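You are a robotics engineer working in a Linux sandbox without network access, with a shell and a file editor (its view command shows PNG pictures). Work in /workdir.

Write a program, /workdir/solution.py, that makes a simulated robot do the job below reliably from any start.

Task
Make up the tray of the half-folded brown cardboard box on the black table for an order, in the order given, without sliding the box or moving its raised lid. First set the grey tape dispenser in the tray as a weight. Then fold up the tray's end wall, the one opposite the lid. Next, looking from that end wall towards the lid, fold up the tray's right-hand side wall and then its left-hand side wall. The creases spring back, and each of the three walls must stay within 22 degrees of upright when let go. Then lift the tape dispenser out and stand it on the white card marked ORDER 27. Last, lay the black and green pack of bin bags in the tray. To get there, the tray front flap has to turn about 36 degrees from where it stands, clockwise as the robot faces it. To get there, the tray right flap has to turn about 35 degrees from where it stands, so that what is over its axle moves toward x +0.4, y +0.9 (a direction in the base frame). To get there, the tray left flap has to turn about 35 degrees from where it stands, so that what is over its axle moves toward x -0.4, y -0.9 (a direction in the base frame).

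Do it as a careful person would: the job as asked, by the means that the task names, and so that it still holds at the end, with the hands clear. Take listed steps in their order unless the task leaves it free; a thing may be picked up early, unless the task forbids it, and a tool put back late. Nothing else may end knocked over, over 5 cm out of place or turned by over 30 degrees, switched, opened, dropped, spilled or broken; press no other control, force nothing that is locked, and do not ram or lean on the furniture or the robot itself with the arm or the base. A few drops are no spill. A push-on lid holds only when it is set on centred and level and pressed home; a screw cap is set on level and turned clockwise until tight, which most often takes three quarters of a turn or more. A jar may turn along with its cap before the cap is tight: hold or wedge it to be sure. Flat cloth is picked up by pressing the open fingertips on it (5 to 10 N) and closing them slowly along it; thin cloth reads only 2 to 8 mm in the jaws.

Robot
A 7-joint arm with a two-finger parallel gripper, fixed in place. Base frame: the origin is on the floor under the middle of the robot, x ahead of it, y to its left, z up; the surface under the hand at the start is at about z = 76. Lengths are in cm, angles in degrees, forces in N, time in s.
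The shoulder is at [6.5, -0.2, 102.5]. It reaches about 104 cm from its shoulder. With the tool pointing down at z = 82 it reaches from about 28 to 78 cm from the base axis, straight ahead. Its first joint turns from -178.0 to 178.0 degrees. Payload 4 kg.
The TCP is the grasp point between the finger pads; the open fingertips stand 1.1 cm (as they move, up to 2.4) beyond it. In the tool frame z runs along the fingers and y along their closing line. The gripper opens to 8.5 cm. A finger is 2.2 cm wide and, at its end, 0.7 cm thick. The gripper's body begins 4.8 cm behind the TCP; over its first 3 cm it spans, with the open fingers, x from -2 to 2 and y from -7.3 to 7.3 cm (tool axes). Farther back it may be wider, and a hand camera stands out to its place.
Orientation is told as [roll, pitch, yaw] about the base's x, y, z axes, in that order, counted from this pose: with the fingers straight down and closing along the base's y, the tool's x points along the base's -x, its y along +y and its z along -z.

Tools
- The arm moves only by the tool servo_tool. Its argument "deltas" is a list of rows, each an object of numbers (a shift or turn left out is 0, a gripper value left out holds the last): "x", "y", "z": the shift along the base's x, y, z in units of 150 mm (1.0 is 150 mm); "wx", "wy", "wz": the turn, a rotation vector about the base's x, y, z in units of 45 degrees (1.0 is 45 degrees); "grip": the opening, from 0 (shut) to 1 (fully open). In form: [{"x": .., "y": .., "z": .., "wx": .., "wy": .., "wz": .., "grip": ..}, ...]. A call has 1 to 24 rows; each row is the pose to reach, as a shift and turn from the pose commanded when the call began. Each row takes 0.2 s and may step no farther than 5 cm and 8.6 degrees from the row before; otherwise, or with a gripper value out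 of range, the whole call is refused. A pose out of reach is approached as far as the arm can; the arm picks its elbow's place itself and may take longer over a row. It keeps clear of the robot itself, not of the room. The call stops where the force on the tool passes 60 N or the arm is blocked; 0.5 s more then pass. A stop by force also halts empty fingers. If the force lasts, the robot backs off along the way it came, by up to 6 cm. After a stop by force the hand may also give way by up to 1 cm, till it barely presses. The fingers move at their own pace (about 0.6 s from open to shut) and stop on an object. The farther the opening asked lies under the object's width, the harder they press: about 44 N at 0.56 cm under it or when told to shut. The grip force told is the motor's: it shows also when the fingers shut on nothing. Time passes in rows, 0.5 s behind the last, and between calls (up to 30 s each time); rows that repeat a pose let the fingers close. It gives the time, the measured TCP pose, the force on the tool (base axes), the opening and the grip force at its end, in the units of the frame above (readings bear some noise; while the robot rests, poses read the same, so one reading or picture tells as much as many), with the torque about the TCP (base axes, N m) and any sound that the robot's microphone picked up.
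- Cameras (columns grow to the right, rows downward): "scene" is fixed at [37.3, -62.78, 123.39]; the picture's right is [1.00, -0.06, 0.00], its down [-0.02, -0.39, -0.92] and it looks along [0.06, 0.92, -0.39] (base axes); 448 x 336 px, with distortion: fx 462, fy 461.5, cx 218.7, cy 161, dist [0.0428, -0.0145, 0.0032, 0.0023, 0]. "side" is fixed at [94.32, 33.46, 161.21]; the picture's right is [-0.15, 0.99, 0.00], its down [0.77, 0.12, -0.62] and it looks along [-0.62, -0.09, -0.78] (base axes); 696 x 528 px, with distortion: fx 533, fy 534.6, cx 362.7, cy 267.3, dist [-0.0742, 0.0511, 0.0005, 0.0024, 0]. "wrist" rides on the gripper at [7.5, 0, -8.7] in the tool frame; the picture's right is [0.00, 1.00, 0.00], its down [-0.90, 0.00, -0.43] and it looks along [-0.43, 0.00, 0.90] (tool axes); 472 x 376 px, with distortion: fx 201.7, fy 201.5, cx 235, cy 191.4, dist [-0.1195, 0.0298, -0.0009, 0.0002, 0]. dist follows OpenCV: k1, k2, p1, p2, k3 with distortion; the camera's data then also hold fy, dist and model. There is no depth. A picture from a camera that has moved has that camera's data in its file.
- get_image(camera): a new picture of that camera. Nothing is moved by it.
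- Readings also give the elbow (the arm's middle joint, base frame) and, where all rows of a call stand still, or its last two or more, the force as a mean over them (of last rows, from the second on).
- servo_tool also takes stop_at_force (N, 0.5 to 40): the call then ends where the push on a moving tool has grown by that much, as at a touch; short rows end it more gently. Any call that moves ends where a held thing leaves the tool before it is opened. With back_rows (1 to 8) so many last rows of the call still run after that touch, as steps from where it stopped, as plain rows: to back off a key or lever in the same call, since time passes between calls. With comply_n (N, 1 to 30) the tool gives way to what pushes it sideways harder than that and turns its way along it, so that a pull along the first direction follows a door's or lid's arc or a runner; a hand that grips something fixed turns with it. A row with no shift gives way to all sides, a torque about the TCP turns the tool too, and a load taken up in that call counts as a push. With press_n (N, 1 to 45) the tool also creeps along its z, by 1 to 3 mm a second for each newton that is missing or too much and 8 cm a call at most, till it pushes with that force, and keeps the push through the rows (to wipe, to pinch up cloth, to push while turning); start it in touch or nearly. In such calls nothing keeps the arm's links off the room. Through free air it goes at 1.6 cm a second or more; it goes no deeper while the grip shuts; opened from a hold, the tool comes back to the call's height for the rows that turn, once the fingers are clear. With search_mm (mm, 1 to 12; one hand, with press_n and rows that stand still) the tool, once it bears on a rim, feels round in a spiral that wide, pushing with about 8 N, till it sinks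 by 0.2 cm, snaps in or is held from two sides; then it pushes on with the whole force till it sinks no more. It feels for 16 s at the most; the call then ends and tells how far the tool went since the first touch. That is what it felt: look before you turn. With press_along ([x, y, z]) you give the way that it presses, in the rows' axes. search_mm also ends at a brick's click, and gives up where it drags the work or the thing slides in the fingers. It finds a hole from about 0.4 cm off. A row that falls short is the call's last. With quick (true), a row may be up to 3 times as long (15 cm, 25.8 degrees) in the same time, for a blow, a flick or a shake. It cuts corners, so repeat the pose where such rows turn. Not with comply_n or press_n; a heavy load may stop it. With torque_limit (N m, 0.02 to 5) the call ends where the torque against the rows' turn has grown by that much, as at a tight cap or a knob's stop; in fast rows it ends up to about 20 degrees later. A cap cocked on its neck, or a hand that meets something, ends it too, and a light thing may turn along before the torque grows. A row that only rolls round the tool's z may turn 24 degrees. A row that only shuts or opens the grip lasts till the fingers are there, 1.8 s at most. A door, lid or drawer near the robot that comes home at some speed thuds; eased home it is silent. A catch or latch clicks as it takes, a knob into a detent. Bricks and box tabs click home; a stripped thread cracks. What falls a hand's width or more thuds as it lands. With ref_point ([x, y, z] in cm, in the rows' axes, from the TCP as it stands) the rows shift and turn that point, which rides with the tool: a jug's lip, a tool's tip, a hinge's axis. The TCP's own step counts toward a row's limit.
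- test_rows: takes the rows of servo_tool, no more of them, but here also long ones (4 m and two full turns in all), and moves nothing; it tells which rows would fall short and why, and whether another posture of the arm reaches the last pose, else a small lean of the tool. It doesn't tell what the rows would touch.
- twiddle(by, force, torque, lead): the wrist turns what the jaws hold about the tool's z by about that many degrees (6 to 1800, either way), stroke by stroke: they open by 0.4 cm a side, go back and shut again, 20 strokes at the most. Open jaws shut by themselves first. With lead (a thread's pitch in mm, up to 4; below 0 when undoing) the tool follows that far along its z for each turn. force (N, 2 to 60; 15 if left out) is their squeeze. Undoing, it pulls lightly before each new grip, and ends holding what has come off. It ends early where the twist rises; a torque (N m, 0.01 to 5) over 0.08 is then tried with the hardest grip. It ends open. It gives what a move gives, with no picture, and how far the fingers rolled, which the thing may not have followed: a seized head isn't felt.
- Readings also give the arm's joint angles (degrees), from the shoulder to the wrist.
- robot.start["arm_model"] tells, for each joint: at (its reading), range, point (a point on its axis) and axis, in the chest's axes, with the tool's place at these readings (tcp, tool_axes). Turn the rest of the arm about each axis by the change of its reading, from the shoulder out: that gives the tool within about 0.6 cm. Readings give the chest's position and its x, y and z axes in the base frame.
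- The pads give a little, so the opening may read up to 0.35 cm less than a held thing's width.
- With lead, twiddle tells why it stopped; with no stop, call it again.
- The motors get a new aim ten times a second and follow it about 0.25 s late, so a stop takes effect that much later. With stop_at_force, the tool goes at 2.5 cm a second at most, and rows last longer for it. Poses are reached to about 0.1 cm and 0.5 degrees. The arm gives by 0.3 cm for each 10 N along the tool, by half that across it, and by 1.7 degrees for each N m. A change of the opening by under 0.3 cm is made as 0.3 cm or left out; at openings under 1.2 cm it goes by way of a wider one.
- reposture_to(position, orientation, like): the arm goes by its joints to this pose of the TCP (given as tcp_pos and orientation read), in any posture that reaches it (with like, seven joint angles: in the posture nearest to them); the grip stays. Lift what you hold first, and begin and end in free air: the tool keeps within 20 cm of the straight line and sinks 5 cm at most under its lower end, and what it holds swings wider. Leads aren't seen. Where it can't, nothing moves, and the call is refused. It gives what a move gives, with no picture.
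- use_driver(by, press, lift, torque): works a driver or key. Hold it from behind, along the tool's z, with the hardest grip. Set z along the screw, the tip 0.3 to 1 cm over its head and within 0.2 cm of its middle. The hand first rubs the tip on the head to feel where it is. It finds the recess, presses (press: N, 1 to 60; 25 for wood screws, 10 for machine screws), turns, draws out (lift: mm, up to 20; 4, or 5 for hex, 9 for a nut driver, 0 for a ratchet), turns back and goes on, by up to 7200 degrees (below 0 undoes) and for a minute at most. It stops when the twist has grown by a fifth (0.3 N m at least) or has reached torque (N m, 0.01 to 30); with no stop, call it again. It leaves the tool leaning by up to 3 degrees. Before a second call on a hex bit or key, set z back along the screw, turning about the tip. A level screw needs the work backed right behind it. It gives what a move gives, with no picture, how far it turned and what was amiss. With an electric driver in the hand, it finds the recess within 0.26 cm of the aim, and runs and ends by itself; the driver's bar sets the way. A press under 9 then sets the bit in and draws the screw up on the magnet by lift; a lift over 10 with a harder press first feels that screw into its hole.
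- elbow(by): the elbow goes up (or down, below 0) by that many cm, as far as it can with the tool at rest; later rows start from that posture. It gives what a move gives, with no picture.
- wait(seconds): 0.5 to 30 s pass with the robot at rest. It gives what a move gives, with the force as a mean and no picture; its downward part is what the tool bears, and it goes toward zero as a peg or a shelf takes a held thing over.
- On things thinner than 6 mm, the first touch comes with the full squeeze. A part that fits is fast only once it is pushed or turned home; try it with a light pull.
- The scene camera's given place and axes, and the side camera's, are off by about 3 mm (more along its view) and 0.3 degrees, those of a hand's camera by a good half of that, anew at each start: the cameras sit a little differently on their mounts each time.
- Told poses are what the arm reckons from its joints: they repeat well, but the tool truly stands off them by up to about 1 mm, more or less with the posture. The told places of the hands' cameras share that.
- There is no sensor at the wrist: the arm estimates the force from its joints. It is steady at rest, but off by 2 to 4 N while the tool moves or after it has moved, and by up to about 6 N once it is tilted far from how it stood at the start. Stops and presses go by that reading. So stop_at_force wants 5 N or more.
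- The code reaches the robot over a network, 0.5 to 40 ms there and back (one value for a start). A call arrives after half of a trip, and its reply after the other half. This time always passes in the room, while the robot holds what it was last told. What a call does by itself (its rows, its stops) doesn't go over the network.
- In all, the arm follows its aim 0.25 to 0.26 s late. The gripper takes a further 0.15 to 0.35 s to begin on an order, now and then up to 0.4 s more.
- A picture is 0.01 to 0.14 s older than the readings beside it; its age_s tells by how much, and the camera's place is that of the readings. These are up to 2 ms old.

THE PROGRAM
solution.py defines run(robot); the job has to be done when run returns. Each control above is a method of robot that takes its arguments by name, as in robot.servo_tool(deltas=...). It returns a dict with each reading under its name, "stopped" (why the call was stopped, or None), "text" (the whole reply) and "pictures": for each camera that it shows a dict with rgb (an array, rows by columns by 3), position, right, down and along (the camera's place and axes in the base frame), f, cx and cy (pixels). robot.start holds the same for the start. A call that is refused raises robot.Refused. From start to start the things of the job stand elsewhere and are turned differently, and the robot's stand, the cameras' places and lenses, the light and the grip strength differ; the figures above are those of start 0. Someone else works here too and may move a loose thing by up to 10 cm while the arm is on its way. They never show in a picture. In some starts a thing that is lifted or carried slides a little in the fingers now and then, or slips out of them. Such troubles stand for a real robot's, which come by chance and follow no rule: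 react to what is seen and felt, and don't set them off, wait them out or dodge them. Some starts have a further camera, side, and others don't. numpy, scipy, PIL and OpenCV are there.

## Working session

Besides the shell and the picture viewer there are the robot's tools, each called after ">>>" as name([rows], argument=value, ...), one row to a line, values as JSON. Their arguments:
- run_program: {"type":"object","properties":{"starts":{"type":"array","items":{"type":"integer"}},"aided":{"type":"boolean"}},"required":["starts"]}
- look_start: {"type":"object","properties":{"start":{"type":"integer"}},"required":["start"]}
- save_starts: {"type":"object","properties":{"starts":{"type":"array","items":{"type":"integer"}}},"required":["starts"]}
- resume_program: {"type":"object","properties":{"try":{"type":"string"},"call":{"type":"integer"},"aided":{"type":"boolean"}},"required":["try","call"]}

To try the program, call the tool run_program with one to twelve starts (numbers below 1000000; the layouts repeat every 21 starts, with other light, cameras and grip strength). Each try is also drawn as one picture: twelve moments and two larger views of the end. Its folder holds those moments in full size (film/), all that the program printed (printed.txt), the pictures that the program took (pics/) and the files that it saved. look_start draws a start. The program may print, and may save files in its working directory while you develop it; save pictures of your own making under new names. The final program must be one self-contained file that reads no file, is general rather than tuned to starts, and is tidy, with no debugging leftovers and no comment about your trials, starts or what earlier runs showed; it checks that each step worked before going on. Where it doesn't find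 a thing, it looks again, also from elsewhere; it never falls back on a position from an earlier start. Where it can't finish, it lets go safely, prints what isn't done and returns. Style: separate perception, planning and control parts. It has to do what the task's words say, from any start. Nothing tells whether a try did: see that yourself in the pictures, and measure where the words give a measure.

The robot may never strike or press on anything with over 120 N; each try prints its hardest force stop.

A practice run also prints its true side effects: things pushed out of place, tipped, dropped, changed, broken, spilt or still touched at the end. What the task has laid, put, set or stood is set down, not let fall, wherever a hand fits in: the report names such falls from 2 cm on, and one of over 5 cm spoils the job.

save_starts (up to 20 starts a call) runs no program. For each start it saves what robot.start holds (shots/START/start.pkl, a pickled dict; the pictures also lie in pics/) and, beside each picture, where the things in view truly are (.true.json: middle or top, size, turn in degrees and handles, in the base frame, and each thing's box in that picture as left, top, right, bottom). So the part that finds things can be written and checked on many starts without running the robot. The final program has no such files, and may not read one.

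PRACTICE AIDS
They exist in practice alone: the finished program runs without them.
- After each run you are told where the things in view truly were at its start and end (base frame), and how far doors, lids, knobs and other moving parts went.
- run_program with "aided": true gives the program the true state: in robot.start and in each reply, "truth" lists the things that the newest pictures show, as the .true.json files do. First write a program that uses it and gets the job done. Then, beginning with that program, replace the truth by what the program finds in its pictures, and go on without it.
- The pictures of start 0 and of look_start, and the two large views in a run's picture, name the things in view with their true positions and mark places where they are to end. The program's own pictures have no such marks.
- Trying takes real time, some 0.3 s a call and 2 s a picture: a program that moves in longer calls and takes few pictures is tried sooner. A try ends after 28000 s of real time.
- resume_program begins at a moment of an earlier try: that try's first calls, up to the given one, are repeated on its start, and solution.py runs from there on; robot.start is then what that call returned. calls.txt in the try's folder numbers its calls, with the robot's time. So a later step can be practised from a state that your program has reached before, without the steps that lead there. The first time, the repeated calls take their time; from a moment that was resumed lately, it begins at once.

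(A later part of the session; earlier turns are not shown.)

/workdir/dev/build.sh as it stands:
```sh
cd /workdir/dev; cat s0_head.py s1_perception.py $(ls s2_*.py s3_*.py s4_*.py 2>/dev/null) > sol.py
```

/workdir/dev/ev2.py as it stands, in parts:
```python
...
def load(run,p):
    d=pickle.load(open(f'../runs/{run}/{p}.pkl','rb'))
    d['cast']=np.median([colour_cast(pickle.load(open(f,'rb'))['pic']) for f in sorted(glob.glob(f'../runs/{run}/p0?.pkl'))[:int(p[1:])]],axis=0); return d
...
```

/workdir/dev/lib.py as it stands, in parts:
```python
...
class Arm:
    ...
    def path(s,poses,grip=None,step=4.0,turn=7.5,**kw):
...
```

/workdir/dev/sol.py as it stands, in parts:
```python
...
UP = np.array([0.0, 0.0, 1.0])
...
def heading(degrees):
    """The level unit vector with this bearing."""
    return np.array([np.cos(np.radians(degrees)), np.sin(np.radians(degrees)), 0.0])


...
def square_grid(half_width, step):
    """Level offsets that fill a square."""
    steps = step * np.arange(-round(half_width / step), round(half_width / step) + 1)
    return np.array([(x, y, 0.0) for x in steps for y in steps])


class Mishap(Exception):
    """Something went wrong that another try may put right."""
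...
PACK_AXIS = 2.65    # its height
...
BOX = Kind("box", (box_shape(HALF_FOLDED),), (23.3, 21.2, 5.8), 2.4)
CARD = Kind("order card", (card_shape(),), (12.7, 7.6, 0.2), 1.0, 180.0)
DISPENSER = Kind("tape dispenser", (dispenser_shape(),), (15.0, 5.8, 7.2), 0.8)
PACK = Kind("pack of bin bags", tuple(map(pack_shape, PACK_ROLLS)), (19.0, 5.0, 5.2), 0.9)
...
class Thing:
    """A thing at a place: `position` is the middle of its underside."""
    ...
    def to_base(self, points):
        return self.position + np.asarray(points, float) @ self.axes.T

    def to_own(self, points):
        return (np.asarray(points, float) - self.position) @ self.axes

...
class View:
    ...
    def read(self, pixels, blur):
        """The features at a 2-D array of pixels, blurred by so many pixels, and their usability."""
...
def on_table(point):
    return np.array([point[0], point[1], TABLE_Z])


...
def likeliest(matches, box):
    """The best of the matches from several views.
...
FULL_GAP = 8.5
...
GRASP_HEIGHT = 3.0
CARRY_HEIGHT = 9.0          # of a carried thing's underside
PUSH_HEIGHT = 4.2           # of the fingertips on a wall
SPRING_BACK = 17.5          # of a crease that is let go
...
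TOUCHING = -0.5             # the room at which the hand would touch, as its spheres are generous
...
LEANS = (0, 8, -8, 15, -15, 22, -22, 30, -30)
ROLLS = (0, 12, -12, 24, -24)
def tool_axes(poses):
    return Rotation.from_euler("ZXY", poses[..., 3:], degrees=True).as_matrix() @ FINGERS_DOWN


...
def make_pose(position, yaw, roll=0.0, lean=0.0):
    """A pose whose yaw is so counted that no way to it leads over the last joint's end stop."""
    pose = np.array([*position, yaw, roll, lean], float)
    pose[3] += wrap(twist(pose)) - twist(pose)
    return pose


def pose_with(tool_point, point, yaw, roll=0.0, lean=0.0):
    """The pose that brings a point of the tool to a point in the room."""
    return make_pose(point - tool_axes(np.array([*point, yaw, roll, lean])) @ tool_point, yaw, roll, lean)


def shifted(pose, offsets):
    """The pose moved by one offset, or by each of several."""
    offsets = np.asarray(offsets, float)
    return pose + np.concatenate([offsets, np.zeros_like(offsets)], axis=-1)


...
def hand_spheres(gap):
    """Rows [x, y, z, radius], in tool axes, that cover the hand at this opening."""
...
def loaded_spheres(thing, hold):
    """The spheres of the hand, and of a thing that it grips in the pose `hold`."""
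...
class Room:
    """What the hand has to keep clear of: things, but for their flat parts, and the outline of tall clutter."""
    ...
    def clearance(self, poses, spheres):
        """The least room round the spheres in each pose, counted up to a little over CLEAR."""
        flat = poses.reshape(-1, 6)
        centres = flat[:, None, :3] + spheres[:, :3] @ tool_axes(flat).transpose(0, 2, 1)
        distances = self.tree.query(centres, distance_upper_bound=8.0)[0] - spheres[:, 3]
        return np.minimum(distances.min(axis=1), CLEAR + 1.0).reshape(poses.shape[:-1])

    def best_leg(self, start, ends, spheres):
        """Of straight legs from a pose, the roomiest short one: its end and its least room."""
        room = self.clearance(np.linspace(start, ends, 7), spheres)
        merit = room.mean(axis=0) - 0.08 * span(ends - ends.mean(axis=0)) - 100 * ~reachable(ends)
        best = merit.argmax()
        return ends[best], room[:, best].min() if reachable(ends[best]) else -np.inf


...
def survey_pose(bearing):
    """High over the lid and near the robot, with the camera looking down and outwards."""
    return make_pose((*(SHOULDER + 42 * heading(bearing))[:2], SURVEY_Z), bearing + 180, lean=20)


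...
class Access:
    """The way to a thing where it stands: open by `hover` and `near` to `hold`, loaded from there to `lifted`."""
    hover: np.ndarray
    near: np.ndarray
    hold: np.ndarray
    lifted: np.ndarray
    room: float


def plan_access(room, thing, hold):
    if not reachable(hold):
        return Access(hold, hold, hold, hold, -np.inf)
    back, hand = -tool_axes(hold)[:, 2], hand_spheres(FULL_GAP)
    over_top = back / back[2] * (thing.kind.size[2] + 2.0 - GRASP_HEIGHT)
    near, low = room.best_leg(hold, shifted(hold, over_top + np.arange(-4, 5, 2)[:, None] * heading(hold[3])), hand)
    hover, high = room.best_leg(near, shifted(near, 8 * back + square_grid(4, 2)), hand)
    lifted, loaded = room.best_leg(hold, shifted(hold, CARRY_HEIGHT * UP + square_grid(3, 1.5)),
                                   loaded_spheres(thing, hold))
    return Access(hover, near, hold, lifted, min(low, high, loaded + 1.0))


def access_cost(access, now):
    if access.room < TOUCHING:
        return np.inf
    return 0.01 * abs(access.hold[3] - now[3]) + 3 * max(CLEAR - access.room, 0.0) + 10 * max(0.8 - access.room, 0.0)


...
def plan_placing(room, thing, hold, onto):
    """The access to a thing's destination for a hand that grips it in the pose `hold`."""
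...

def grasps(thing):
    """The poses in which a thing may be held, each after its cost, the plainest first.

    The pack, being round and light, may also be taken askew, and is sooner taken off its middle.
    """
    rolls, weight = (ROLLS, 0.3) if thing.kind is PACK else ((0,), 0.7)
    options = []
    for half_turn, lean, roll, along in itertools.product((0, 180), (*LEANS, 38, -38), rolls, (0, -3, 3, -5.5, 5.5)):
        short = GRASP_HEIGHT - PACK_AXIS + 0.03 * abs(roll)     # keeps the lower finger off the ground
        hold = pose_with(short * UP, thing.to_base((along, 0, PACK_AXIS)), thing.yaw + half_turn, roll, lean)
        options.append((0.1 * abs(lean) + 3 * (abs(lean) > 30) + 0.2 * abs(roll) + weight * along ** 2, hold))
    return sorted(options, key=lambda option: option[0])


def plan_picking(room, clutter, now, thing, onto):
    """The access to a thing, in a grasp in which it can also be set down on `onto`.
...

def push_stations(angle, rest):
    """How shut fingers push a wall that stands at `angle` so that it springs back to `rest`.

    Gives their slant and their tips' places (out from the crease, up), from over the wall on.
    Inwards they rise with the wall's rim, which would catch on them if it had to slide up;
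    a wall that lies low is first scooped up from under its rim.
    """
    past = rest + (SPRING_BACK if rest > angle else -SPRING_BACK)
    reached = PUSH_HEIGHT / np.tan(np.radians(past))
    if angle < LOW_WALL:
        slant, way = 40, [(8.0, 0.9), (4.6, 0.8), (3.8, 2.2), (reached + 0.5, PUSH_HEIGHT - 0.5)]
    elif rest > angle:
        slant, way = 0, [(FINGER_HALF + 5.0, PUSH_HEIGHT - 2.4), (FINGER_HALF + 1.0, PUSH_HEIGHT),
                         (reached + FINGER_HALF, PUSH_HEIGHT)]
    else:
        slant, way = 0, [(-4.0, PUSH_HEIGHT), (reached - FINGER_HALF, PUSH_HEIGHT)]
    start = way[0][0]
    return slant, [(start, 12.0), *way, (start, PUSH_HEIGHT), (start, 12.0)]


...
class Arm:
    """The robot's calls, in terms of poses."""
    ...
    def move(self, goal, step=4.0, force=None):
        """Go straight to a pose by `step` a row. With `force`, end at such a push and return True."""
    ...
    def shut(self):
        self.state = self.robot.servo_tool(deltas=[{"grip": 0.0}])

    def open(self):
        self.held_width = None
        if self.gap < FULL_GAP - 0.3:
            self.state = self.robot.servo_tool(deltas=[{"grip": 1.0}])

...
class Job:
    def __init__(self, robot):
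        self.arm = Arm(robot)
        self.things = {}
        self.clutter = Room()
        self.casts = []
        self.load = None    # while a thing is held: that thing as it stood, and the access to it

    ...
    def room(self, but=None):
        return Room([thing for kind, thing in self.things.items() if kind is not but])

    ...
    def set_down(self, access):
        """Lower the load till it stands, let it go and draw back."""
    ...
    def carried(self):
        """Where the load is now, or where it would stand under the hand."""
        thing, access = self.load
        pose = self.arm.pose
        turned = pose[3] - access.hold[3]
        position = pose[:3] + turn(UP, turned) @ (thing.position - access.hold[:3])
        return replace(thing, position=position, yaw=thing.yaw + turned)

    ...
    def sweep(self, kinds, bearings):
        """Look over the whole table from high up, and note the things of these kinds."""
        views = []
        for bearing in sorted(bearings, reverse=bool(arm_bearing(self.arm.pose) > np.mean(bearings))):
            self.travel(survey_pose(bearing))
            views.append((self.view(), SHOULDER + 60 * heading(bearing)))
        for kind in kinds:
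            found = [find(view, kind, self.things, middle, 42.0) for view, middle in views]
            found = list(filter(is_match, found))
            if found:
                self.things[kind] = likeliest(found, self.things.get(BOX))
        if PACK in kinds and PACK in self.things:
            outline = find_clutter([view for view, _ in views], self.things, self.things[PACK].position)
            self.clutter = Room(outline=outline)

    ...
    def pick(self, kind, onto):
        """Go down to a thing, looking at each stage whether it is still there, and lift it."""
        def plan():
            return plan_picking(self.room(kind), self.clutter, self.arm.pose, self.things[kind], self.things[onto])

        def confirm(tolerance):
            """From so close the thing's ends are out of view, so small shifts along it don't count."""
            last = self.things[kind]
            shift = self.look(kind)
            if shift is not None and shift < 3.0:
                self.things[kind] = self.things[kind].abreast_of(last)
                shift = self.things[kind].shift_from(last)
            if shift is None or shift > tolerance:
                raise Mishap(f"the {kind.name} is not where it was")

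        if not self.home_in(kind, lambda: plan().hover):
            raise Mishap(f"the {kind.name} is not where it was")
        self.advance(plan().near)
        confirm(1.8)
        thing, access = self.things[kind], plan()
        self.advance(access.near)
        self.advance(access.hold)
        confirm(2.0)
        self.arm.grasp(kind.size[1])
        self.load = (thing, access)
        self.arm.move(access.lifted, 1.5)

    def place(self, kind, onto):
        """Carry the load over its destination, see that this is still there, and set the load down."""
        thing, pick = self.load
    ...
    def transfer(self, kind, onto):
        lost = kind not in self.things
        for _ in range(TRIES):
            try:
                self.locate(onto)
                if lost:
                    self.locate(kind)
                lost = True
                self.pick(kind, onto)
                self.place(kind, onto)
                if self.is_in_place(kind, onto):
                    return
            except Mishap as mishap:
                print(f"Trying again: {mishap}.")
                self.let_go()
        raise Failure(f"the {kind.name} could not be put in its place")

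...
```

```bash
cd /workdir && cut -c1-170 runs/033_start128/log.txt | sed -n 14,60p; python3 - <<'E'
import json,glob,cv2,numpy as np
out=[]
for f in sorted(glob.glob('/workdir/runs/032_start128/pics/*_wrist.json'))[4:17]:
    d=json.load(open(f)); ax=np.array([d['right'],d['down'],d['along']]); 
    z=-0.43*ax[1]+0.9*ax[2]; x=-0.9*ax[1]-0.43*ax[2]; tcp=np.array(d['position'])-7.5*x+8.7*z
    print(f[-14:-11],'tcp',tcp.round(1),'z',z.round(2),'x',x.round(2))
    im=cv2.imread(f[:-4]+'png'); cv2.putText(im,f[-14:-11],(2,20),0,.7,(0,255,255),2); out.append(cv2.resize(im,(354,282)))
out=out[1:]
cv2.imwrite('/workdir/view/b.png',np.vstack([np.hstack(out[i:i+4]) for i in range(0,12,4)]))
E
```

```text
[ 13.6 #8] p03 pack of b 0.55 err 0.0 0.1 0 roll 0 tilt 2 h 38 2.8s
[ 13.6 #8] p03 pack of b 0.58 err 0.1 -0.2 -1 roll -15 tilt 2 h 38 2.9s
[ 13.6 #8] p03 pack of b 0.31 err -2.6 -99.7 80 roll -75 tilt 2 h 38 3.5s
[ 36.0 #9]   mv [43.1, 30.8, 97.7, -24.6, 0.0, 0.0] 4.0  j [41, 27, 2, 85, -1, 69, 117]
[ 36.0 #10] p04 box 0.59 err 0.1 -0.2 -0 h 22 1.2s
[ 40.0 #11]   mv [53.6, 24.8, 106.5, -52.4, -0.1, 0.1] 4.0  j [33, 32, 11, 59, -6, 89, 104]
[ 42.1 #12]   mv [66.6, 13.2, 104.3, -107.5, -0.0, 0.0] 4.0  j [19, 47, 23, 37, -17, 98, 67]
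[ 43.4 #13]   mv [69.1, 7.3, 93.2, -135.0, 0.0, 0.0] 4.0  j [16, 52, 28, 49, -22, 84, 49]
[ 43.4 #14] p05 tape disp 0.64 err -0.2 0.1 -180 h 17 0.4s
[ 48.2 #15]   mv [66.9, 9.1, 85.2, -135.0, 0.0, 0.0] 0.5 8.0 j [20, 52, 26, 63, -22, 69, 50]
[ 48.2 #16] p06 tape disp 0.71 err -0.3 0.0 1 h 9 0.4s
[ 49.6 #17]   mv [66.9, 9.1, 85.2, -134.4, 0.0, 0.0] 0.5 8.0 j [20, 52, 26, 63, -22, 68, 50]
[ 53.3 #18]   mv [64.1, 6.2, 79.0, -134.4, 0.0, 0.0] 0.5 8.0 j [19, 53, 25, 75, -24, 57, 56]
[ 53.3 #19] p07 tape disp 0.82 err -0.2 0.1 -1 h 3 0.4s
[ 57.5 #21] INHAND tape d [-0.2  0.   0.6] tilt 0 gap 5.79 at [67.3  4.9 88.6]
[ 57.5 #21]   mv [67.1, 4.7, 88.0, -134.4, 0.0, 0.0] 1.5  j [16, 50, 26, 62, -21, 72, 54]
[ 61.3 #22]   mv [49.5, -0.9, 88.0, -152.1, 0.0, 0.0] 4.0  j [22, 31, 34, 104, -21, 52, 50]
[ 62.9 #23]   mv [38.2, 11.8, 88.1, -187.4, 0.0, 0.0] 4.0  j [57, 23, 48, 121, -23, 46, -2]
[ 65.2 #24]   mv [44.5, 30.2, 88.2, -205.1, 0.0, 0.0] 4.0  j [66, 40, 47, 93, -33, 62, -35]
[ 65.2 #25] p08 box 0.63 err 0.1 0.1 -0 h 12 1.0s
[ 70.7 #26] stop stopped in row 20: the force on the tool changed by as much as was ask [44.45, 30.19, 79.19] F [-0.2, -0.7, -6.1]
[ 70.7 #26]   mv [44.5, 30.2, 78.2, -205.1, 0.0, 0.0] 0.5 6.0 j [64, 48, 42, 98, -40, 51, -30]
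[ 71.7 #27] stop stopped in row 2: the force on the tool changed by as much as was aske [44.43, 30.19, 79.19] F [0.7, -1.0, -6.0]
[ 71.7 #27]   mv [44.5, 30.2, 78.2, -205.1, 0.0, 0.0] 0.5 6.0 j [64, 48, 42, 98, -40, 50, -30]
[ 75.1 #29]   mv [44.5, 30.2, 85.4, -205.1, 0.0, 0.0] 1.5  j [66, 42, 46, 95, -34, 58, -34]
[ 76.4 #30]   mv [44.5, 30.2, 93.4, -205.1, 0.0, 0.0] 2.5  j [68, 36, 50, 89, -29, 68, -38]
[ 82.4 #32]   mv [43.5, 31.0, 97.4, -25.0, 0.0, 0.0] 4.0  j [44, 27, 6, 84, -3, 69, 118]
[ 82.4 #33] p09 tape disp 0.76 err 0.1 -0.2 -0 h 21 0.7s
[ 82.4 #33] p09 box 0.57 err 0.0 -0.1 -0 h 21 0.9s
[ 85.6 #34]   mv [43.5, 31.0, 99.4, -24.9, -0.2, -0.4] 0.5 15.0 j [44, 26, 6, 82, -2, 72, 118]
[ 89.3 #35]   mv [38.3, 26.9, 114.0, -140.2, 0.0, 20.0] 4.0  j [56, -1, 16, 93, 1, 67, -1]
013 tcp [43.1 30.7 97.7] z [ 0.  0. -1.] x [-0.9   0.42 -0.  ]
018 tcp [69.1  7.3 93.3] z [ 0.  0. -1.] x [0.71 0.7  0.  ]
021 tcp [66.8  8.9 85.2] z [ 0. -0. -1.] x [0.71 0.7  0.  ]
027 tcp [43.3 30.6 97.6] z [-0. -0. -1.] x [-0.9   0.43 -0.  ]
030 tcp [52.4 22.2 97.1] z [ 0.41 -0.26 -0.87] x [-0.74  0.46 -0.49]
032 tcp [ 26.9  36.3 114.1] z [ 0.17  0.29 -0.94] x [0.47 0.81 0.34]
035 tcp [ 44.   17.8 114. ] z [ 0.3   0.14 -0.94] x [0.85 0.4  0.34]
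037 tcp [ 47.3  -7.5 114. ] z [ 0.34 -0.06 -0.94] x [ 0.92 -0.17  0.34]
040 tcp [55.5  2.5 97.2] z [ 0.32  0.38 -0.87] x [-0.56 -0.66 -0.49]
044 tcp [71.8 15.  93.3] z [-0. -0. -1.] x [ 0.64  0.77 -0.  ]
047 tcp [69.9 19.4 85.3] z [-0.  0. -1.] x [ 0.65  0.76 -0.  ]
050 tcp [67.3 16.3 79. ] z [-0.  0. -1.] x [ 0.65  0.75 -0.  ]
058 tcp [47.2 29.  88.1] z [ 0. -0. -1.] x [ 0.9  -0.42  0.  ]
```

View /workdir/view/b.png

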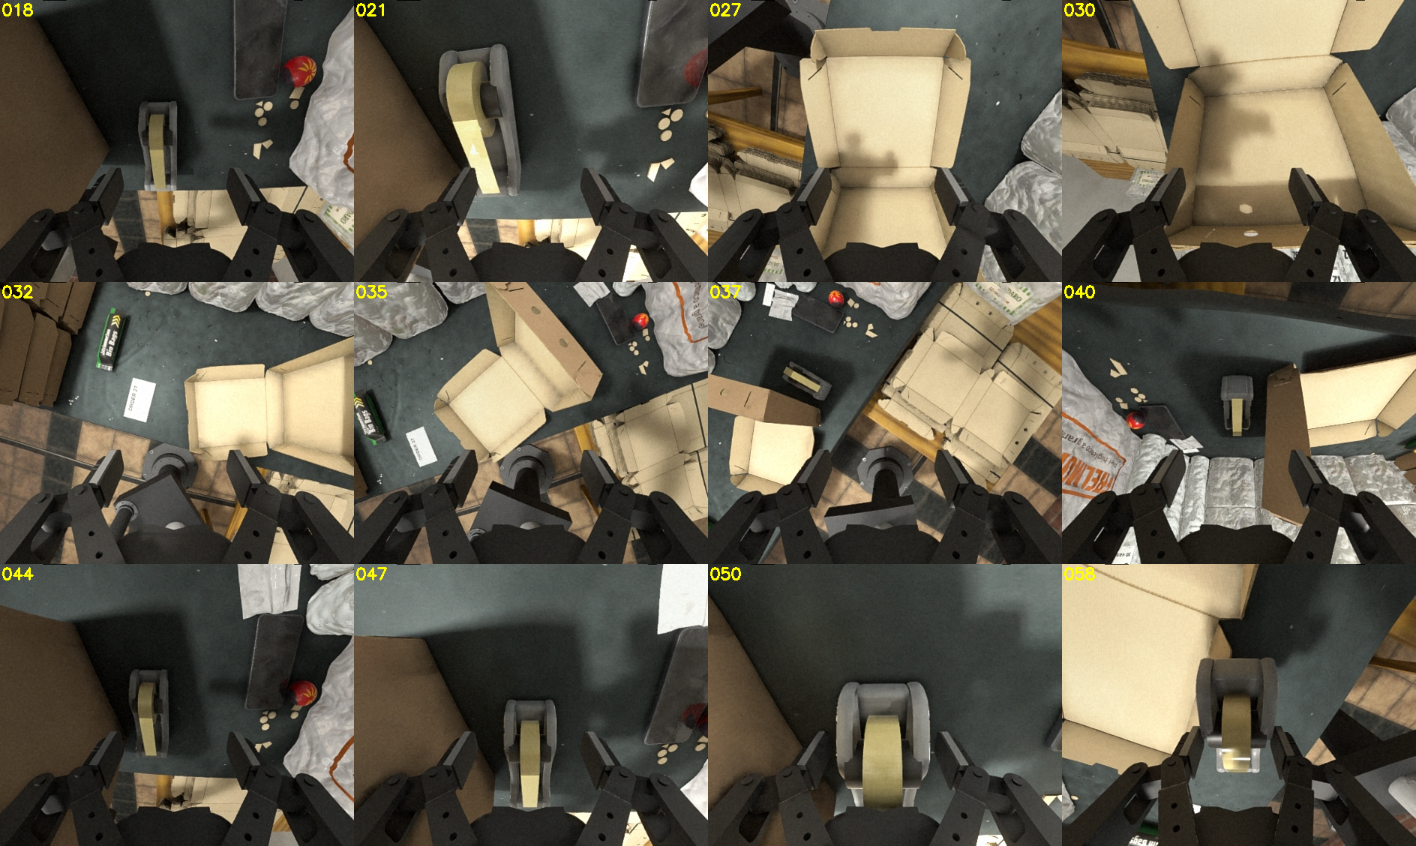

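```bash
cd /workdir && grep -H "INHAND tape" runs/*/log.txt | grep -v "\[ *-\?0\.[0-9]* *-\?0\.[0-9]* *-\?0\.[0-9]* *\] tilt [0-4] " | cut -c6-140 | head -40; cd dev; cat > evr2.py <<'E'
# which grasp is chosen with the dispenser moved at random
from sol import *
import sys,time,collections
np.set_printoptions(precision=1,suppress=True,linewidth=200)
OFF=np.array([[0,0],[10.6,3.5],[7.1,7.1],[17.7,3.5],[3.5,-3.5],[-3.5,3.5],[7.1,0],[0,7.1],[3.5,3.5],[10.6,-3.5]])
def case(rng):
    off=OFF[rng.integers(len(OFF))]
    mk=lambda k,x,y,yaw:Thing(k,k.shapes[0],np.array([x+off[0],y+off[1],76.]),yaw)
    W={BOX:mk(BOX,44.5,23.3,-25),CARD:mk(CARD,20.5,41.7,45),PACK:mk(PACK,22.7,62.2,45)}; D0=mk(DISPENSER,64.3,-.7,45)
    while True:
        d=heading(rng.uniform(0,360))*rng.uniform(4,10); D=mk(DISPENSER,64.3+d[0],-.7+d[1],45+rng.uniform(-12,12))
        gap=Room([W[BOX]]).tree.query(D.to_base(D.shape.cloud))[0].min(); q=W[BOX].to_own(D.position)
        if d@heading(45)>-6 and gap>1.5 and (q[0]>21 or q[1]<-14): break
    W[DISPENSER]=D
    return off,W,D0,gap
if __name__=='__main__':
  rng=np.random.default_rng(int(sys.argv[1])); C=collections.Counter()
  for it in range(int(sys.argv[2])):
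    off,W,D0,gap=case(rng); D=W[DISPENSER]; room=Room([t for k,t in W.items() if k is not DISPENSER])
    try:
        a=plan_picking(room,Room(),survey_pose(0),D,W[BOX]); al=round(D.to_own(a.hold[:3]+0.35*tool_axes(a.hold)[:,2])[0],1); key=(abs(al),abs(a.hold[5]))
        if al or a.room<0.8: print(off,D0.to_own(D.position)[:2],'yaw %.0f gap %.1f along %.1f lean %.0f room %.1f'%(D.yaw,gap,al,a.hold[5],a.room))
    except Mishap: key='fail'; print(off,D0.to_own(D.position)[:2],'FAIL')
    C[key]+=1
  print(sorted(C.items(),key=str))
E
OMP_NUM_THREADS=1 timeout 560 python3 evr2.py 1 100
```

```text
013_start2/log.txt:[205.0 #87] INHAND tape d [ 0.2 -1.4 -8.4] tilt 0 gap 0.48 at [43.3 29.2 79.8]
014_start16/log.txt:[174.7 #75] INHAND tape d [ 0.2  0.  -5.7] tilt 0 gap 1.89 at [55.2 27.1 79.8]
018_start28/log.txt:[231.7 #97] INHAND tape d [ 1.  -0.  -8.4] tilt 1 gap 0.55 at [45.9 37.9 79.7]
018_start28/log.txt:[268.9 #116] INHAND tape d [ 1.4 -0.2 -5.6] tilt 13 gap 0.0 at [44.1 38.4 80.2]
022_start43/log.txt:[176.8 #75] INHAND tape d [-0.2 -0.  -2.4] tilt 0 gap 5.81 at [55.3 27.  85.7]
022_start47/log.txt:[102.9 #34] INHAND tape d [ -4.   12.5 -23.5] tilt 89 gap 4.32 at [61.  -8.1 64.6]
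022_start48/log.txt:[ 95.5 #33] INHAND tape d [-0.3  0.3 -8.3] tilt 0 gap 2.45 at [69.7 -2.6 79.6]
025_start9/log.txt:[113.2 #44] INHAND tape d [ 5.6 -0.1  0.5] tilt 1 gap 5.8 at [61.7 27.1 88.6]
025_start9/log.txt:[159.4 #65] INHAND tape d [-2.6 -0.   0.8] tilt 0 gap 5.8 at [37.8 45.5 88.6]
025_start9/log.txt:[202.2 #86] INHAND tape d [5.7 0.  0.3] tilt 2 gap 5.8 at [61.3 27.2 88.4]
[ 3.5 -3.5] [-0.9  5.1] yaw 39 gap 1.7 along -3.0 lean 30 room 0.5
[10.6 -3.5] [2.9 4.1] yaw 56 gap 3.6 along -3.0 lean 30 room 0.4
[17.7  3.5] [ 8.8 -2.5] yaw 54 gap 10.4 along -3.0 lean 38 room 3.0
[10.6 -3.5] [2.9 4.4] yaw 48 gap 2.8 along -5.5 lean 22 room 0.8
[0. 0.] [-0.5  4. ] yaw 39 gap 2.8 along -3.0 lean 30 room 1.0
[17.7  3.5] [4.1 3.7] FAIL
[17.7  3.5] [2.2 5.5] yaw 47 gap 1.6 along -5.5 lean -22 room 0.6
[ 3.5 -3.5] [-0.3  4.1] yaw 35 gap 2.5 along 3.0 lean -8 room 0.3
[10.6 -3.5] [1.5 3.9] yaw 53 gap 3.4 along -3.0 lean 30 room 1.1
[0.  7.1] [1.1 4.7] yaw 42 gap 2.1 along 3.0 lean -15 room -0.1
[17.7  3.5] [3.6 4.4] yaw 53 gap 3.1 along -5.5 lean 22 room 0.7
[17.7  3.5] [7.3 2.5] yaw 38 gap 3.6 along 5.5 lean 30 room -0.4
[3.5 3.5] [5.1 4.7] yaw 46 gap 2.0 along 3.0 lean 0 room 0.2
[ 3.5 -3.5] [2.2 4.5] yaw 45 gap 2.4 along 3.0 lean -8 room -0.2
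[ 3.5 -3.5] [4.2 4.8] yaw 46 gap 2.0 along 3.0 lean -8 room 0.1
[10.6  3.5] [5.3 6.4] FAIL
[('fail', 2), ((np.float64(0.0), np.float64(0.0)), 55), ((np.float64(0.0), np.float64(15.0)), 7), ((np.float64(0.0), np.float64(22.0)), 4), ((np.float64(0.0), np.float64(30.0)), 3), ((np.float64(0.0), np.float64(8.0)), 15), ((np.float64(3.0), np.float64(0.0)), 1), ((np.float64(3.0), np.float64(15.0)), 1), ((np.float64(3.0), np.float64(30.0)), 4), ((np.float64(3.0), np.float64(38.0)), 1), ((np.float64(3.0), np.float64(8.0)), 3), ((np.float64(5.5), np.float64(22.0)), 3), ((np.float64(5.5), np.float64(30.0)), 1)]
```

```bash
cd /workdir && cat dev/sol.py > solution.py && cat >> solution.py <<'E'

def run(robot):
    arm=Arm(robot)
    def say(tag):
        T={t['name']:t for t in arm.state.get('truth') or []}; d=T.get('tape dispenser'); b=T.get('half-folded box')
        print(tag,arm.state['tcp_pos'],arm.gap,arm.state['grip_force'],arm.state['wrist_force'],arm.state['moment'],d and (d['centre'],d['yaw'],d['tilt']),b and b['centre'])
    say('start'); arm.shut(); say('shut')
    for dz in (1,1,7): arm.move(shifted(arm.pose,dz*UP),1.5); say('up')
    for i in range(2): arm.state=robot.wait(seconds=2); say('wait')
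E
```

```text
(no output)
```

>>> resume_program(try="032_start128", call=39, aided=true)

```text
start 128: the program ran to its end; ended at 113 s after 6 calls; force stops 0; side effects: tape is still touched; box lid is still touched; picture: runs/034_start128/film.png
truly, at the start (base frame, cm): tape dispenser middle [64.3, 6.4, 79.6], turned 45.0 degrees; half-folded box middle [44.5, 30.4, 76.1], turned -25.0 degrees; tray front flap middle [32.5, 36.0, 78.4], turned to 54.0 degrees (shut 90.0, open 0.0); tray right flap middle [38.9, 19.6, 78.4], turned to 55.0 degrees (shut 90.0, open 0.0); tray left flap middle [49.3, 41.7, 78.4], turned to 55.0 degrees (shut 90.0, open 0.0); order card middle [20.5, 48.8, 76.1], turned 45.0 degrees; roll of bin bags middle [22.7, 69.2, 78.6], turned 45.0 degrees; tray right corner tab middle [28.8, 26.1, 79.8], turned to 81.0 degrees (shut 90.0, open 0.0); tray left corner tab middle [37.9, 45.7, 79.7], turned to 64.0 degrees (shut 90.0, open 0.0); lid front flap middle [61.2, 22.6, 100.0], turned to 74.0 degrees (shut 74.0, open 0.0); lid right corner tab middle [55.9, 13.1, 100.7], turned to 85.4 degrees (shut 85.0, open 0.0); lid left corner tab middle [65.1, 32.9, 100.7], turned to 85.4 degrees (shut 85.0, open 0.0); lid right flap middle [54.6, 12.2, 88.5], turned to 73.0 degrees (shut 73.0, open 0.0); lid left flap middle [65.0, 34.4, 88.5], turned to 73.0 degrees (shut 73.0, open 0.0); lid top flap middle [62.3, 22.1, 87.4], turned to 82.0 degrees (shut 82.0, open 0.0); lid back flap middle [57.9, 24.2, 76.1], turned to -0.0 degrees (shut 98.0, open 0.0)
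truly, at the end (base frame, cm): tape dispenser middle [65.3, 14.1, 86.3], turned 48.0 degrees; half-folded box middle [44.5, 30.5, 76.1], turned -25.0 degrees; tray front flap middle [32.4, 36.1, 78.4], turned to 53.9 degrees (shut 90.0, open 0.0); tray right flap middle [38.8, 19.6, 78.4], turned to 54.9 degrees (shut 90.0, open 0.0); tray left flap middle [49.2, 41.7, 78.4], turned to 54.9 degrees (shut 90.0, open 0.0); order card middle [20.5, 48.8, 76.1], turned 45.0 degrees; roll of bin bags middle [22.7, 69.2, 78.6], turned 45.0 degrees; lid top flap middle [61.6, 22.4, 87.8], turned to 82.0 degrees (shut 82.0, open 0.0); lid right flap middle [53.9, 12.5, 88.7], turned to 73.0 degrees (shut 73.0, open 0.0); lid front flap middle [60.0, 23.1, 100.3], turned to 74.0 degrees (shut 74.0, open 0.0); lid back flap middle [57.8, 24.2, 76.3], turned to 2.8 degrees (shut 98.0, open 0.0); lid right back tab middle [52.4, 12.7, 77.8], turned to 87.7 degrees (shut 88.0, open 0.0); lid right corner tab middle [54.6, 13.6, 100.9], turned to 85.4 degrees (shut 85.0, open 0.0); lid left flap middle [64.4, 34.7, 88.8], turned to 73.0 degrees (shut 73.0, open 0.0); lid left corner tab middle [63.9, 33.4, 100.9], turned to 85.4 degrees (shut 85.0, open 0.0); phone middle [86.5, 7.1, 76.5], turned -38.0 degrees
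truly, parts that move: tray front flap turns from 90 (shut) to 0 (open) degrees: 54 at the start, 53.9 to 54 on the way, 53.9 at the end; tray right flap turns from 90 (shut) to 0 (open) degrees: 55 at the start, 54.9 to 55 on the way, 54.9 at the end; tray left flap turns from 90 (shut) to 0 (open) degrees: 55 at the start, 54.9 to 55 on the way, 54.9 at the end; tray right corner tab turns from 90 (shut) to 0 (open) degrees: 81 at the start, 81 to 81 on the way, 81 at the end; tray left corner tab turns from 90 (shut) to 0 (open) degrees: 64 at the start, 64 to 64 on the way, 64 at the end; lid front flap turns from 74 (shut) to 0 (open) degrees: 74 at the start, 74 to 74 on the way, 74 at the end; lid right corner tab turns from 85 (shut) to 0 (open) degrees: 85.4 at the start, 85.4 to 85.4 on the way, 85.4 at the end; lid left corner tab turns from 85 (shut) to 0 (open) degrees: 85.4 at the start, 85.4 to 85.4 on the way, 85.4 at the end
start [67.29, 16.31, 78.95] 8.52 0.0 [-0.6, -1.7, -2.6] [0.02, -0.04, -0.09] ([65.3, 14.0, 79.6], 50.0, 0) [44.5, 30.4, 76.1]
shut [67.3, 16.24, 78.96] 5.85 21.7 [2.6, -1.8, -1.7] [0.12, 0.11, -0.1] ([65.4, 14.0, 79.6], 49.0, 0) [44.5, 30.4, 76.1]
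up [67.2, 16.38, 79.6] 5.79 21.7 [-0.4, -0.2, -6.5] [0.02, -0.25, 0.0] ([65.1, 14.1, 80.1], 49.0, 3) [44.5, 30.4, 76.1]
up [67.33, 16.35, 81.17] 5.79 21.4 [-0.9, 0.2, 2.3] [-0.16, -0.07, 0.04] ([65.4, 14.2, 79.6], 48.0, 0) [44.5, 30.4, 76.1]
up [67.27, 16.35, 87.86] 5.79 21.8 [0.5, -1.6, -7.5] [0.23, -0.07, -0.12] ([65.3, 14.2, 86.2], 48.0, 1) [44.5, 30.5, 76.1]
wait [67.28, 16.33, 87.87] 5.79 21.8 [1.8, -2.1, -7.3] [0.24, 0.19, -0.18] ([65.3, 14.1, 86.3], 48.0, 1) [44.5, 30.5, 76.1]
wait [67.28, 16.32, 87.87] 5.79 21.7 [1.8, -2.2, -7.4] [0.26, 0.19, -0.19] ([65.3, 14.1, 86.3], 48.0, 1) [44.5, 30.5, 76.1]
```

```bash
cd /workdir && grep -B12 -A2 "INHAND tape d \[ -4" runs/022_start47/log.txt | cut -c1-150; echo; grep -B3 -A6 "INHAND tape d \[-0.2 -0.  -2.4" runs/022_start43/log.txt | cut -c1-150;  echo; grep -H "INHAND roll" runs/*/log.txt | grep -v "\[ *-\?0\.[0-9]* *-\?0\.[0-9]* *-\?0\.[0-9]* *\] tilt" | cut -c6-140 | head; grep -H "left the" runs/*/log.txt | cut -c6-170 | head -20
```

```text
[ 79.2 #22]   mv [53.7, 6.5, 97.1, -15.1, 0.0, -30.0] 4.0  j [10, 14, -9, 114, 37, 31, 118]
[ 79.2 #23] p08 tape disp 0.64 err 0.3 0.1 -1 h 21 0.7s
[ 82.7 #24]   mv [56.9, 0.5, 99.1, -76.0, 0.0, -14.9] 4.0  j [10, 28, 1, 81, 15, 70, 90]
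[ 86.0 #25]   mv [68.2, 2.4, 93.2, -136.9, 0.0, 0.0] 4.0  j [6, 48, 9, 53, -6, 79, 45]
[ 86.0 #26] p09 tape disp 0.59 err 0.1 0.1 179 h 17 0.6s
[ 90.6 #27]   mv [68.0, 2.3, 85.2, -136.8, 0.0, 0.0] 0.5 8.0 j [6, 52, 8, 62, -7, 67, 45]
[ 90.6 #28] p10 tape disp 0.55 err 0.5 0.1 -1 h 9 0.6s
[ 92.2 #29]   mv [68.0, 2.2, 85.2, -136.9, 0.0, 0.0] 0.5 8.0 j [5, 52, 8, 62, -7, 67, 45]
[ 95.3 #30]   mv [68.0, 2.2, 79.0, -136.9, 0.0, 0.0] 0.5 8.0 j [6, 56, 9, 64, -8, 60, 46]
[ 95.3 #31] p11 tape disp 0.77 err 0.3 0.0 0 h 3 0.8s
[ 99.7 #33] INHAND tape d [0.1 0.  0.5] tilt 1 gap 5.85 at [67.9  2.3 88.5]
[ 99.7 #33]   mv [68.0, 2.2, 88.0, -136.9, 0.0, 0.0] 1.5  j [6, 50, 9, 59, -7, 71, 46]
[102.9 #34] INHAND tape d [ -4.   12.5 -23.5] tilt 89 gap 4.32 at [61.  -8.1 64.6]
[102.9 #34] stop stopped in row 5: the held thing left the tool; the commanded pose is  [51.89, 1.34, 88.07] F [0.0, 0.2, 2.9]
[102.9 #34]   mv [51.9, 1.4, 88.1, -153.9, -0.1, 0.2] 4.0  j [10, 30, 12, 99, -8, 51, 32]

[169.1 #71]   mv [55.5, 26.9, 85.4, -25.3, 0.0, 0.0] 0.5 8.0 j [35, 44, 12, 77, -10, 59, 133]
[172.2 #72]   mv [55.5, 26.9, 79.2, -25.3, 0.0, 0.0] 0.5 8.0 j [35, 50, 12, 80, -11, 52, 134]
[172.2 #73] p17 tape disp 0.77 err 0.2 0.2 -0 h 3 1.1s
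[176.8 #75] INHAND tape d [-0.2 -0.  -2.4] tilt 0 gap 5.81 at [55.3 27.  85.7]
[176.8 #75]   mv [55.5, 26.9, 88.2, -25.3, 0.0, 0.0] 1.5  j [35, 42, 13, 76, -10, 63, 133]
[180.4 #76]   mv [31.1, 45.5, 88.2, -134.9, 0.0, 0.0] 4.0  j [85, 42, 42, 86, -30, 63, 8]
[180.4 #77] p18 order car 0.37 err 13.9 5.4 -3 h 12 0.4s
[184.1 #78] stop stopped in row 14: the force on the tool changed by as much as was ask [31.09, 45.5, 82.27] F [0.5, -1.3, -5.0]
[184.1 #78]   mv [31.1, 45.5, 78.2, -134.9, 0.0, 0.0] 0.5 6.0 j [83, 46, 38, 90, -33, 55, 10]
[185.1 #79] stop stopped in row 2: the force on the tool changed by as much as was aske [31.08, 45.51, 82.26] F [0.9, -1.4, -4.9]

012_start0/log.txt:[239.5 #105] INHAND roll o [-1.2 -0.  -0.4] tilt 3 gap 4.97 at [17.5 56.1 87.6]
012_start1/log.txt:[220.3 #96] INHAND roll o [-1.6 -0.  -0.3] tilt 1 gap 4.96 at [33.4 65.7 87.8]
012_start1/log.txt:[234.4 #104] INHAND roll o [-1.6  0.  -0.1] tilt 5 gap 4.96 at [51.7 28.5 79.5]
012_start1/log.txt:[235.7 #105] INHAND roll o [-1.7 -0.  -0.2] tilt 1 gap 4.96 at [51.6 28.6 78.9]
014_start14/log.txt:[221.4 #96] INHAND roll o [-1.   0.  -0.3] tilt 2 gap 5.0 at [22.8 69.1 87.6]
014_start16/log.txt:[270.8 #121] INHAND roll o [-1.   1.7 -9.5] tilt 2 gap 0.0 at [27.7 57.7 78.6]
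014_start16/log.txt:[300.0 #138] INHAND roll o [-0.6  5.8 -9.6] tilt 114 gap 3.81 at [23.5 61.8 78.4]
016_start16/log.txt:[368.5 #20] INHAND roll o [ 3.  -2.8 -9.6] tilt 50 gap 0.0 at [30.6 55.1 78.5]
021_start28/log.txt:[515.5 #115] INHAND roll o [-0.2 -0.4 -9.4] tilt 2 gap 2.44 at [40.3 66.2 78.6]
013_start2/log.txt:[205.0 #87] stop stopped in row 6: the held thing left the tool; the commanded pose is  [43.68, 30.53, 88.21] F [-0.7, 0.9, -0.8]
014_start16/log.txt:[174.7 #75] stop stopped in row 5: the held thing left the tool; the commanded pose is  [55.04, 27.15, 85.51] F [2.2, -1.1, 0.5]
014_start16/log.txt:[270.8 #121] stop stopped in row 1: the held thing left the tool; the commanded pose is  [29.53, 57.05, 88.05] F [0.6, -0.4, 0.2]
014_start16/log.txt:[300.0 #138] stop stopped in row 6: the held thing left the tool; the commanded pose is  [28.19, 58.34, 88.01] F [0.4, -0.2, 0.0]
016_start16/log.txt:[368.5 #20] stop stopped in row 5: the held thing left the tool; the commanded pose is  [34.4, 53.41, 88.09] F [-0.2, 0.8, 1.9]
018_start28/log.txt:[231.7 #97] stop stopped in row 11: the held thing left the tool; the commanded pose is [46.06, 38.87, 88.14] F [0.1, 3.3, 0.5]
018_start28/log.txt:[268.9 #116] stop stopped in row 5: the held thing left the tool; the commanded pose is  [43.99, 39.83, 85.77] F [3.0, 2.5, 0.0]
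021_start28/log.txt:[515.5 #115] stop stopped in row 6: the held thing left the tool; the commanded pose is  [40.45, 65.75, 88.01] F [0.8, 1.8, -0.1]
022_start47/log.txt:[102.9 #34] stop stopped in row 5: the held thing left the tool; the commanded pose is  [51.89, 1.34, 88.07] F [0.0, 0.2, 2.9]
022_start48/log.txt:[ 95.5 #33] stop stopped in row 6: the held thing left the tool; the commanded pose is  [69.33, -2.59, 87.86] F [0.7, -0.2, -0.4]
```

```bash
cd /workdir/dev && python3 - <<'E'
def sub(f,a,b):
    s=open(f).read(); assert s.count(a)==1,(f,a,s.count(a)); open(f,'w').write(s.replace(a,b))
sub('s2_planning.py','''    lifted: np.ndarray
    room: float


def plan_access(room, thing, hold):
''','''    lifted: np.ndarray
    room: float

    @property
    def is_low(self):
        """Whether the thing is only drawn aside, close over the table."""
        return self.lifted[2] - self.hold[2] < CARRY_HEIGHT / 2


def plan_access(room, thing, hold, lifts=LIFTS):
''')
sub('s2_planning.py','''    lifted, loaded = room.best_leg(hold, shifted(hold, CARRY_HEIGHT * UP + square_grid(3, 1.5)),
                                   loaded_spheres(thing, hold))
''','''    lifted, loaded = room.best_leg(hold, shifted(hold, lifts), loaded_spheres(thing, hold))
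''')
sub('s2_planning.py','''PUSH_HEIGHT = 4.2 ''','''LIFTS = CARRY_HEIGHT * UP + square_grid(3, 1.5)
SKIM = 1.0 * UP             # the lift of a thing that is drawn aside
PUSH_HEIGHT = 4.2 ''')
s=open('s2_planning.py').read(); a=s.index('def grasps(thing):'); b=s.index('def push_stations')
s=s[:a]+'''def grasps(thing, home):
    """The ways to take a thing, as (cost, pose, offsets to choose its lift from), the plainest first.

    The pack, being round and light, may be taken askew and off its middle. Held like that the
    dispenser would swing down, so it is sooner drawn back to `home`, the free place that it came from.
    """
    rolls, weight = (ROLLS, 0.3) if thing.kind is PACK else ((0,), 2.0)
    homewards = on_table(home) - on_table(thing.position)
    options = []
    for half_turn, lean, roll, along in itertools.product((0, 180), (*LEANS, 38, -38), rolls, (0, -3, 3, -5.5, 5.5)):
        short = GRASP_HEIGHT - PACK_AXIS + 0.03 * abs(roll)     # keeps the lower finger off the ground
        hold = pose_with(short * UP, thing.to_base((along, 0, PACK_AXIS)), thing.yaw + half_turn, roll, lean)
        cost = 0.1 * abs(lean) + 3 * (abs(lean) > 30) + 0.2 * abs(roll)
        options.append((cost + weight * along ** 2, hold, LIFTS))
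        if 2.5 < np.linalg.norm(homewards) < 12:
            options.append((cost + 4 + 0.05 * along ** 2, hold, (homewards + SKIM)[None]))
    return sorted(options, key=lambda option: option[0])


def plan_picking(room, clutter, now, thing, home, onto):
    """The access to a thing, in a grasp in which it can also be set down on `onto` or be drawn to `home`.

    The clutter is only roughly known, so it weighs against a grasp but rules none out.
    """
    best, least, hand = None, np.inf, hand_spheres(FULL_GAP)
    for cost, hold, lifts in grasps(thing, home):
        if cost >= least:
            break
        cost += 4 * max(1.0 - clutter.clearance(hold, hand), 0.0)
        if cost >= least or room.clearance(hold, hand) < TOUCHING:
            continue
        pick = plan_access(room, thing, hold, lifts)
        cost += access_cost(pick, now)
        if cost < least and not pick.is_low:
            cost += access_cost(plan_placing(room, thing, hold, onto), hold)
        if cost < least:
            best, least = pick, cost
    if not best:
        raise Mishap(f"there is no room or reach to move the {thing.kind.name}")
    return best


'''+s[b:]
open('s2_planning.py','w').write(s)
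sub('s4_job.py','''        self.things = {}
''','''        self.things = {}
        self.homes = {}     # where each thing was first seen
''')
sub('s4_job.py','''                self.things[kind] = likeliest(found, self.things.get(BOX))
''','''                self.things[kind] = likeliest(found, self.things.get(BOX))
                self.homes.setdefault(kind, self.things[kind].position)
''')
sub('s4_job.py','''            return plan_picking(self.room(kind), self.clutter, self.arm.pose, self.things[kind], self.things[onto])
''','''            return plan_picking(self.room(kind), self.clutter, self.arm.pose,
                                self.things[kind], self.homes[kind], self.things[onto])
''')
sub('s4_job.py','''        self.arm.move(access.lifted, 1.5)

    def place''','''        self.arm.move(access.lifted, 1.5)
        return access

    def place''')
sub('s4_job.py','''                self.pick(kind, onto)
                self.place(kind, onto)
''','''                access = self.pick(kind, onto)
                if access.is_low:
                    self.set_down(plan_access(self.room(kind), self.carried(), shifted(access.lifted, -SKIM)))
                    continue
                self.place(kind, onto)
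''')
E
./build.sh; python3 - <<'E'
s=open('/workdir/dev/evr2.py').read()
s=s.replace("survey_pose(0),D,W[BOX]);","survey_pose(0),D,D0.position,W[BOX]);").replace("key=(abs(al),abs(a.hold[5]))","key=(bool(a.is_low),float(abs(al)),float(abs(a.hold[5])))").replace("if al or a.room<0.8: print(off,","if al or a.room<0.8 or a.is_low: print('low' if a.is_low else '   ',off,")
open('/workdir/dev/evr2.py','w').write(s)
E
OMP_NUM_THREADS=1 timeout 560 python3 evr2.py 1 100; python3 - <<'E'
import sys; sys.path.insert(0,'/workdir/dev')
from sol import *
B=Thing(BOX,BOX.shapes[0],np.array([44.5,30.4,76]),-25); R=Room([B])
for z in (79,82,85,88): print(z,R.clearance(make_pose((67.3,16.3,z),-131),hand_spheres(5.8)).round(1),R.clearance(make_pose((67.3,16.3,z),-131),hand_spheres(8.5)).round(1))
E
```

```text
low [ 3.5 -3.5] [-0.9  5.1] yaw 39 gap 1.7 along -5.5 lean -15 room 1.8
low [10.6 -3.5] [2.9 4.1] yaw 56 gap 3.6 along -5.5 lean 22 room 1.9
low [17.7  3.5] [ 8.8 -2.5] yaw 54 gap 10.4 along -5.5 lean 30 room 3.0
low [10.6 -3.5] [2.9 4.4] yaw 48 gap 2.8 along -5.5 lean 22 room 0.8
low [0. 0.] [-0.5  4. ] yaw 39 gap 2.8 along -5.5 lean -15 room 2.2
[17.7  3.5] [4.1 3.7] FAIL
low [17.7  3.5] [2.2 5.5] yaw 47 gap 1.6 along -5.5 lean -30 room 0.7
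low [ 3.5 -3.5] [-0.3  4.1] yaw 35 gap 2.5 along 5.5 lean -8 room 1.6
low [10.6 -3.5] [1.5 3.9] yaw 53 gap 3.4 along -5.5 lean -8 room 2.0
low [0.  7.1] [1.1 4.7] yaw 42 gap 2.1 along -5.5 lean -22 room 1.3
low [17.7  3.5] [3.6 4.4] yaw 53 gap 3.1 along -5.5 lean 30 room 1.0
low [17.7  3.5] [7.3 2.5] yaw 38 gap 3.6 along 5.5 lean 30 room -0.4
low [3.5 3.5] [5.1 4.7] yaw 46 gap 2.0 along 5.5 lean 8 room 0.6
low [ 3.5 -3.5] [2.2 4.5] yaw 45 gap 2.4 along -5.5 lean 22 room 0.8
low [ 3.5 -3.5] [4.2 4.8] yaw 46 gap 2.0 along 5.5 lean 0 room 0.6
[10.6  3.5] [5.3 6.4] FAIL
[('fail', 2), ((False, 0.0, 0.0), 55), ((False, 0.0, 15.0), 7), ((False, 0.0, 22.0), 4), ((False, 0.0, 30.0), 3), ((False, 0.0, 8.0), 15), ((True, 5.5, 0.0), 1), ((True, 5.5, 15.0), 2), ((True, 5.5, 22.0), 4), ((True, 5.5, 30.0), 4), ((True, 5.5, 8.0), 3)]
79 0.6 0.3
82 0.2 -0.1
85 -0.2 -0.5
88 -0.6 -0.9
```

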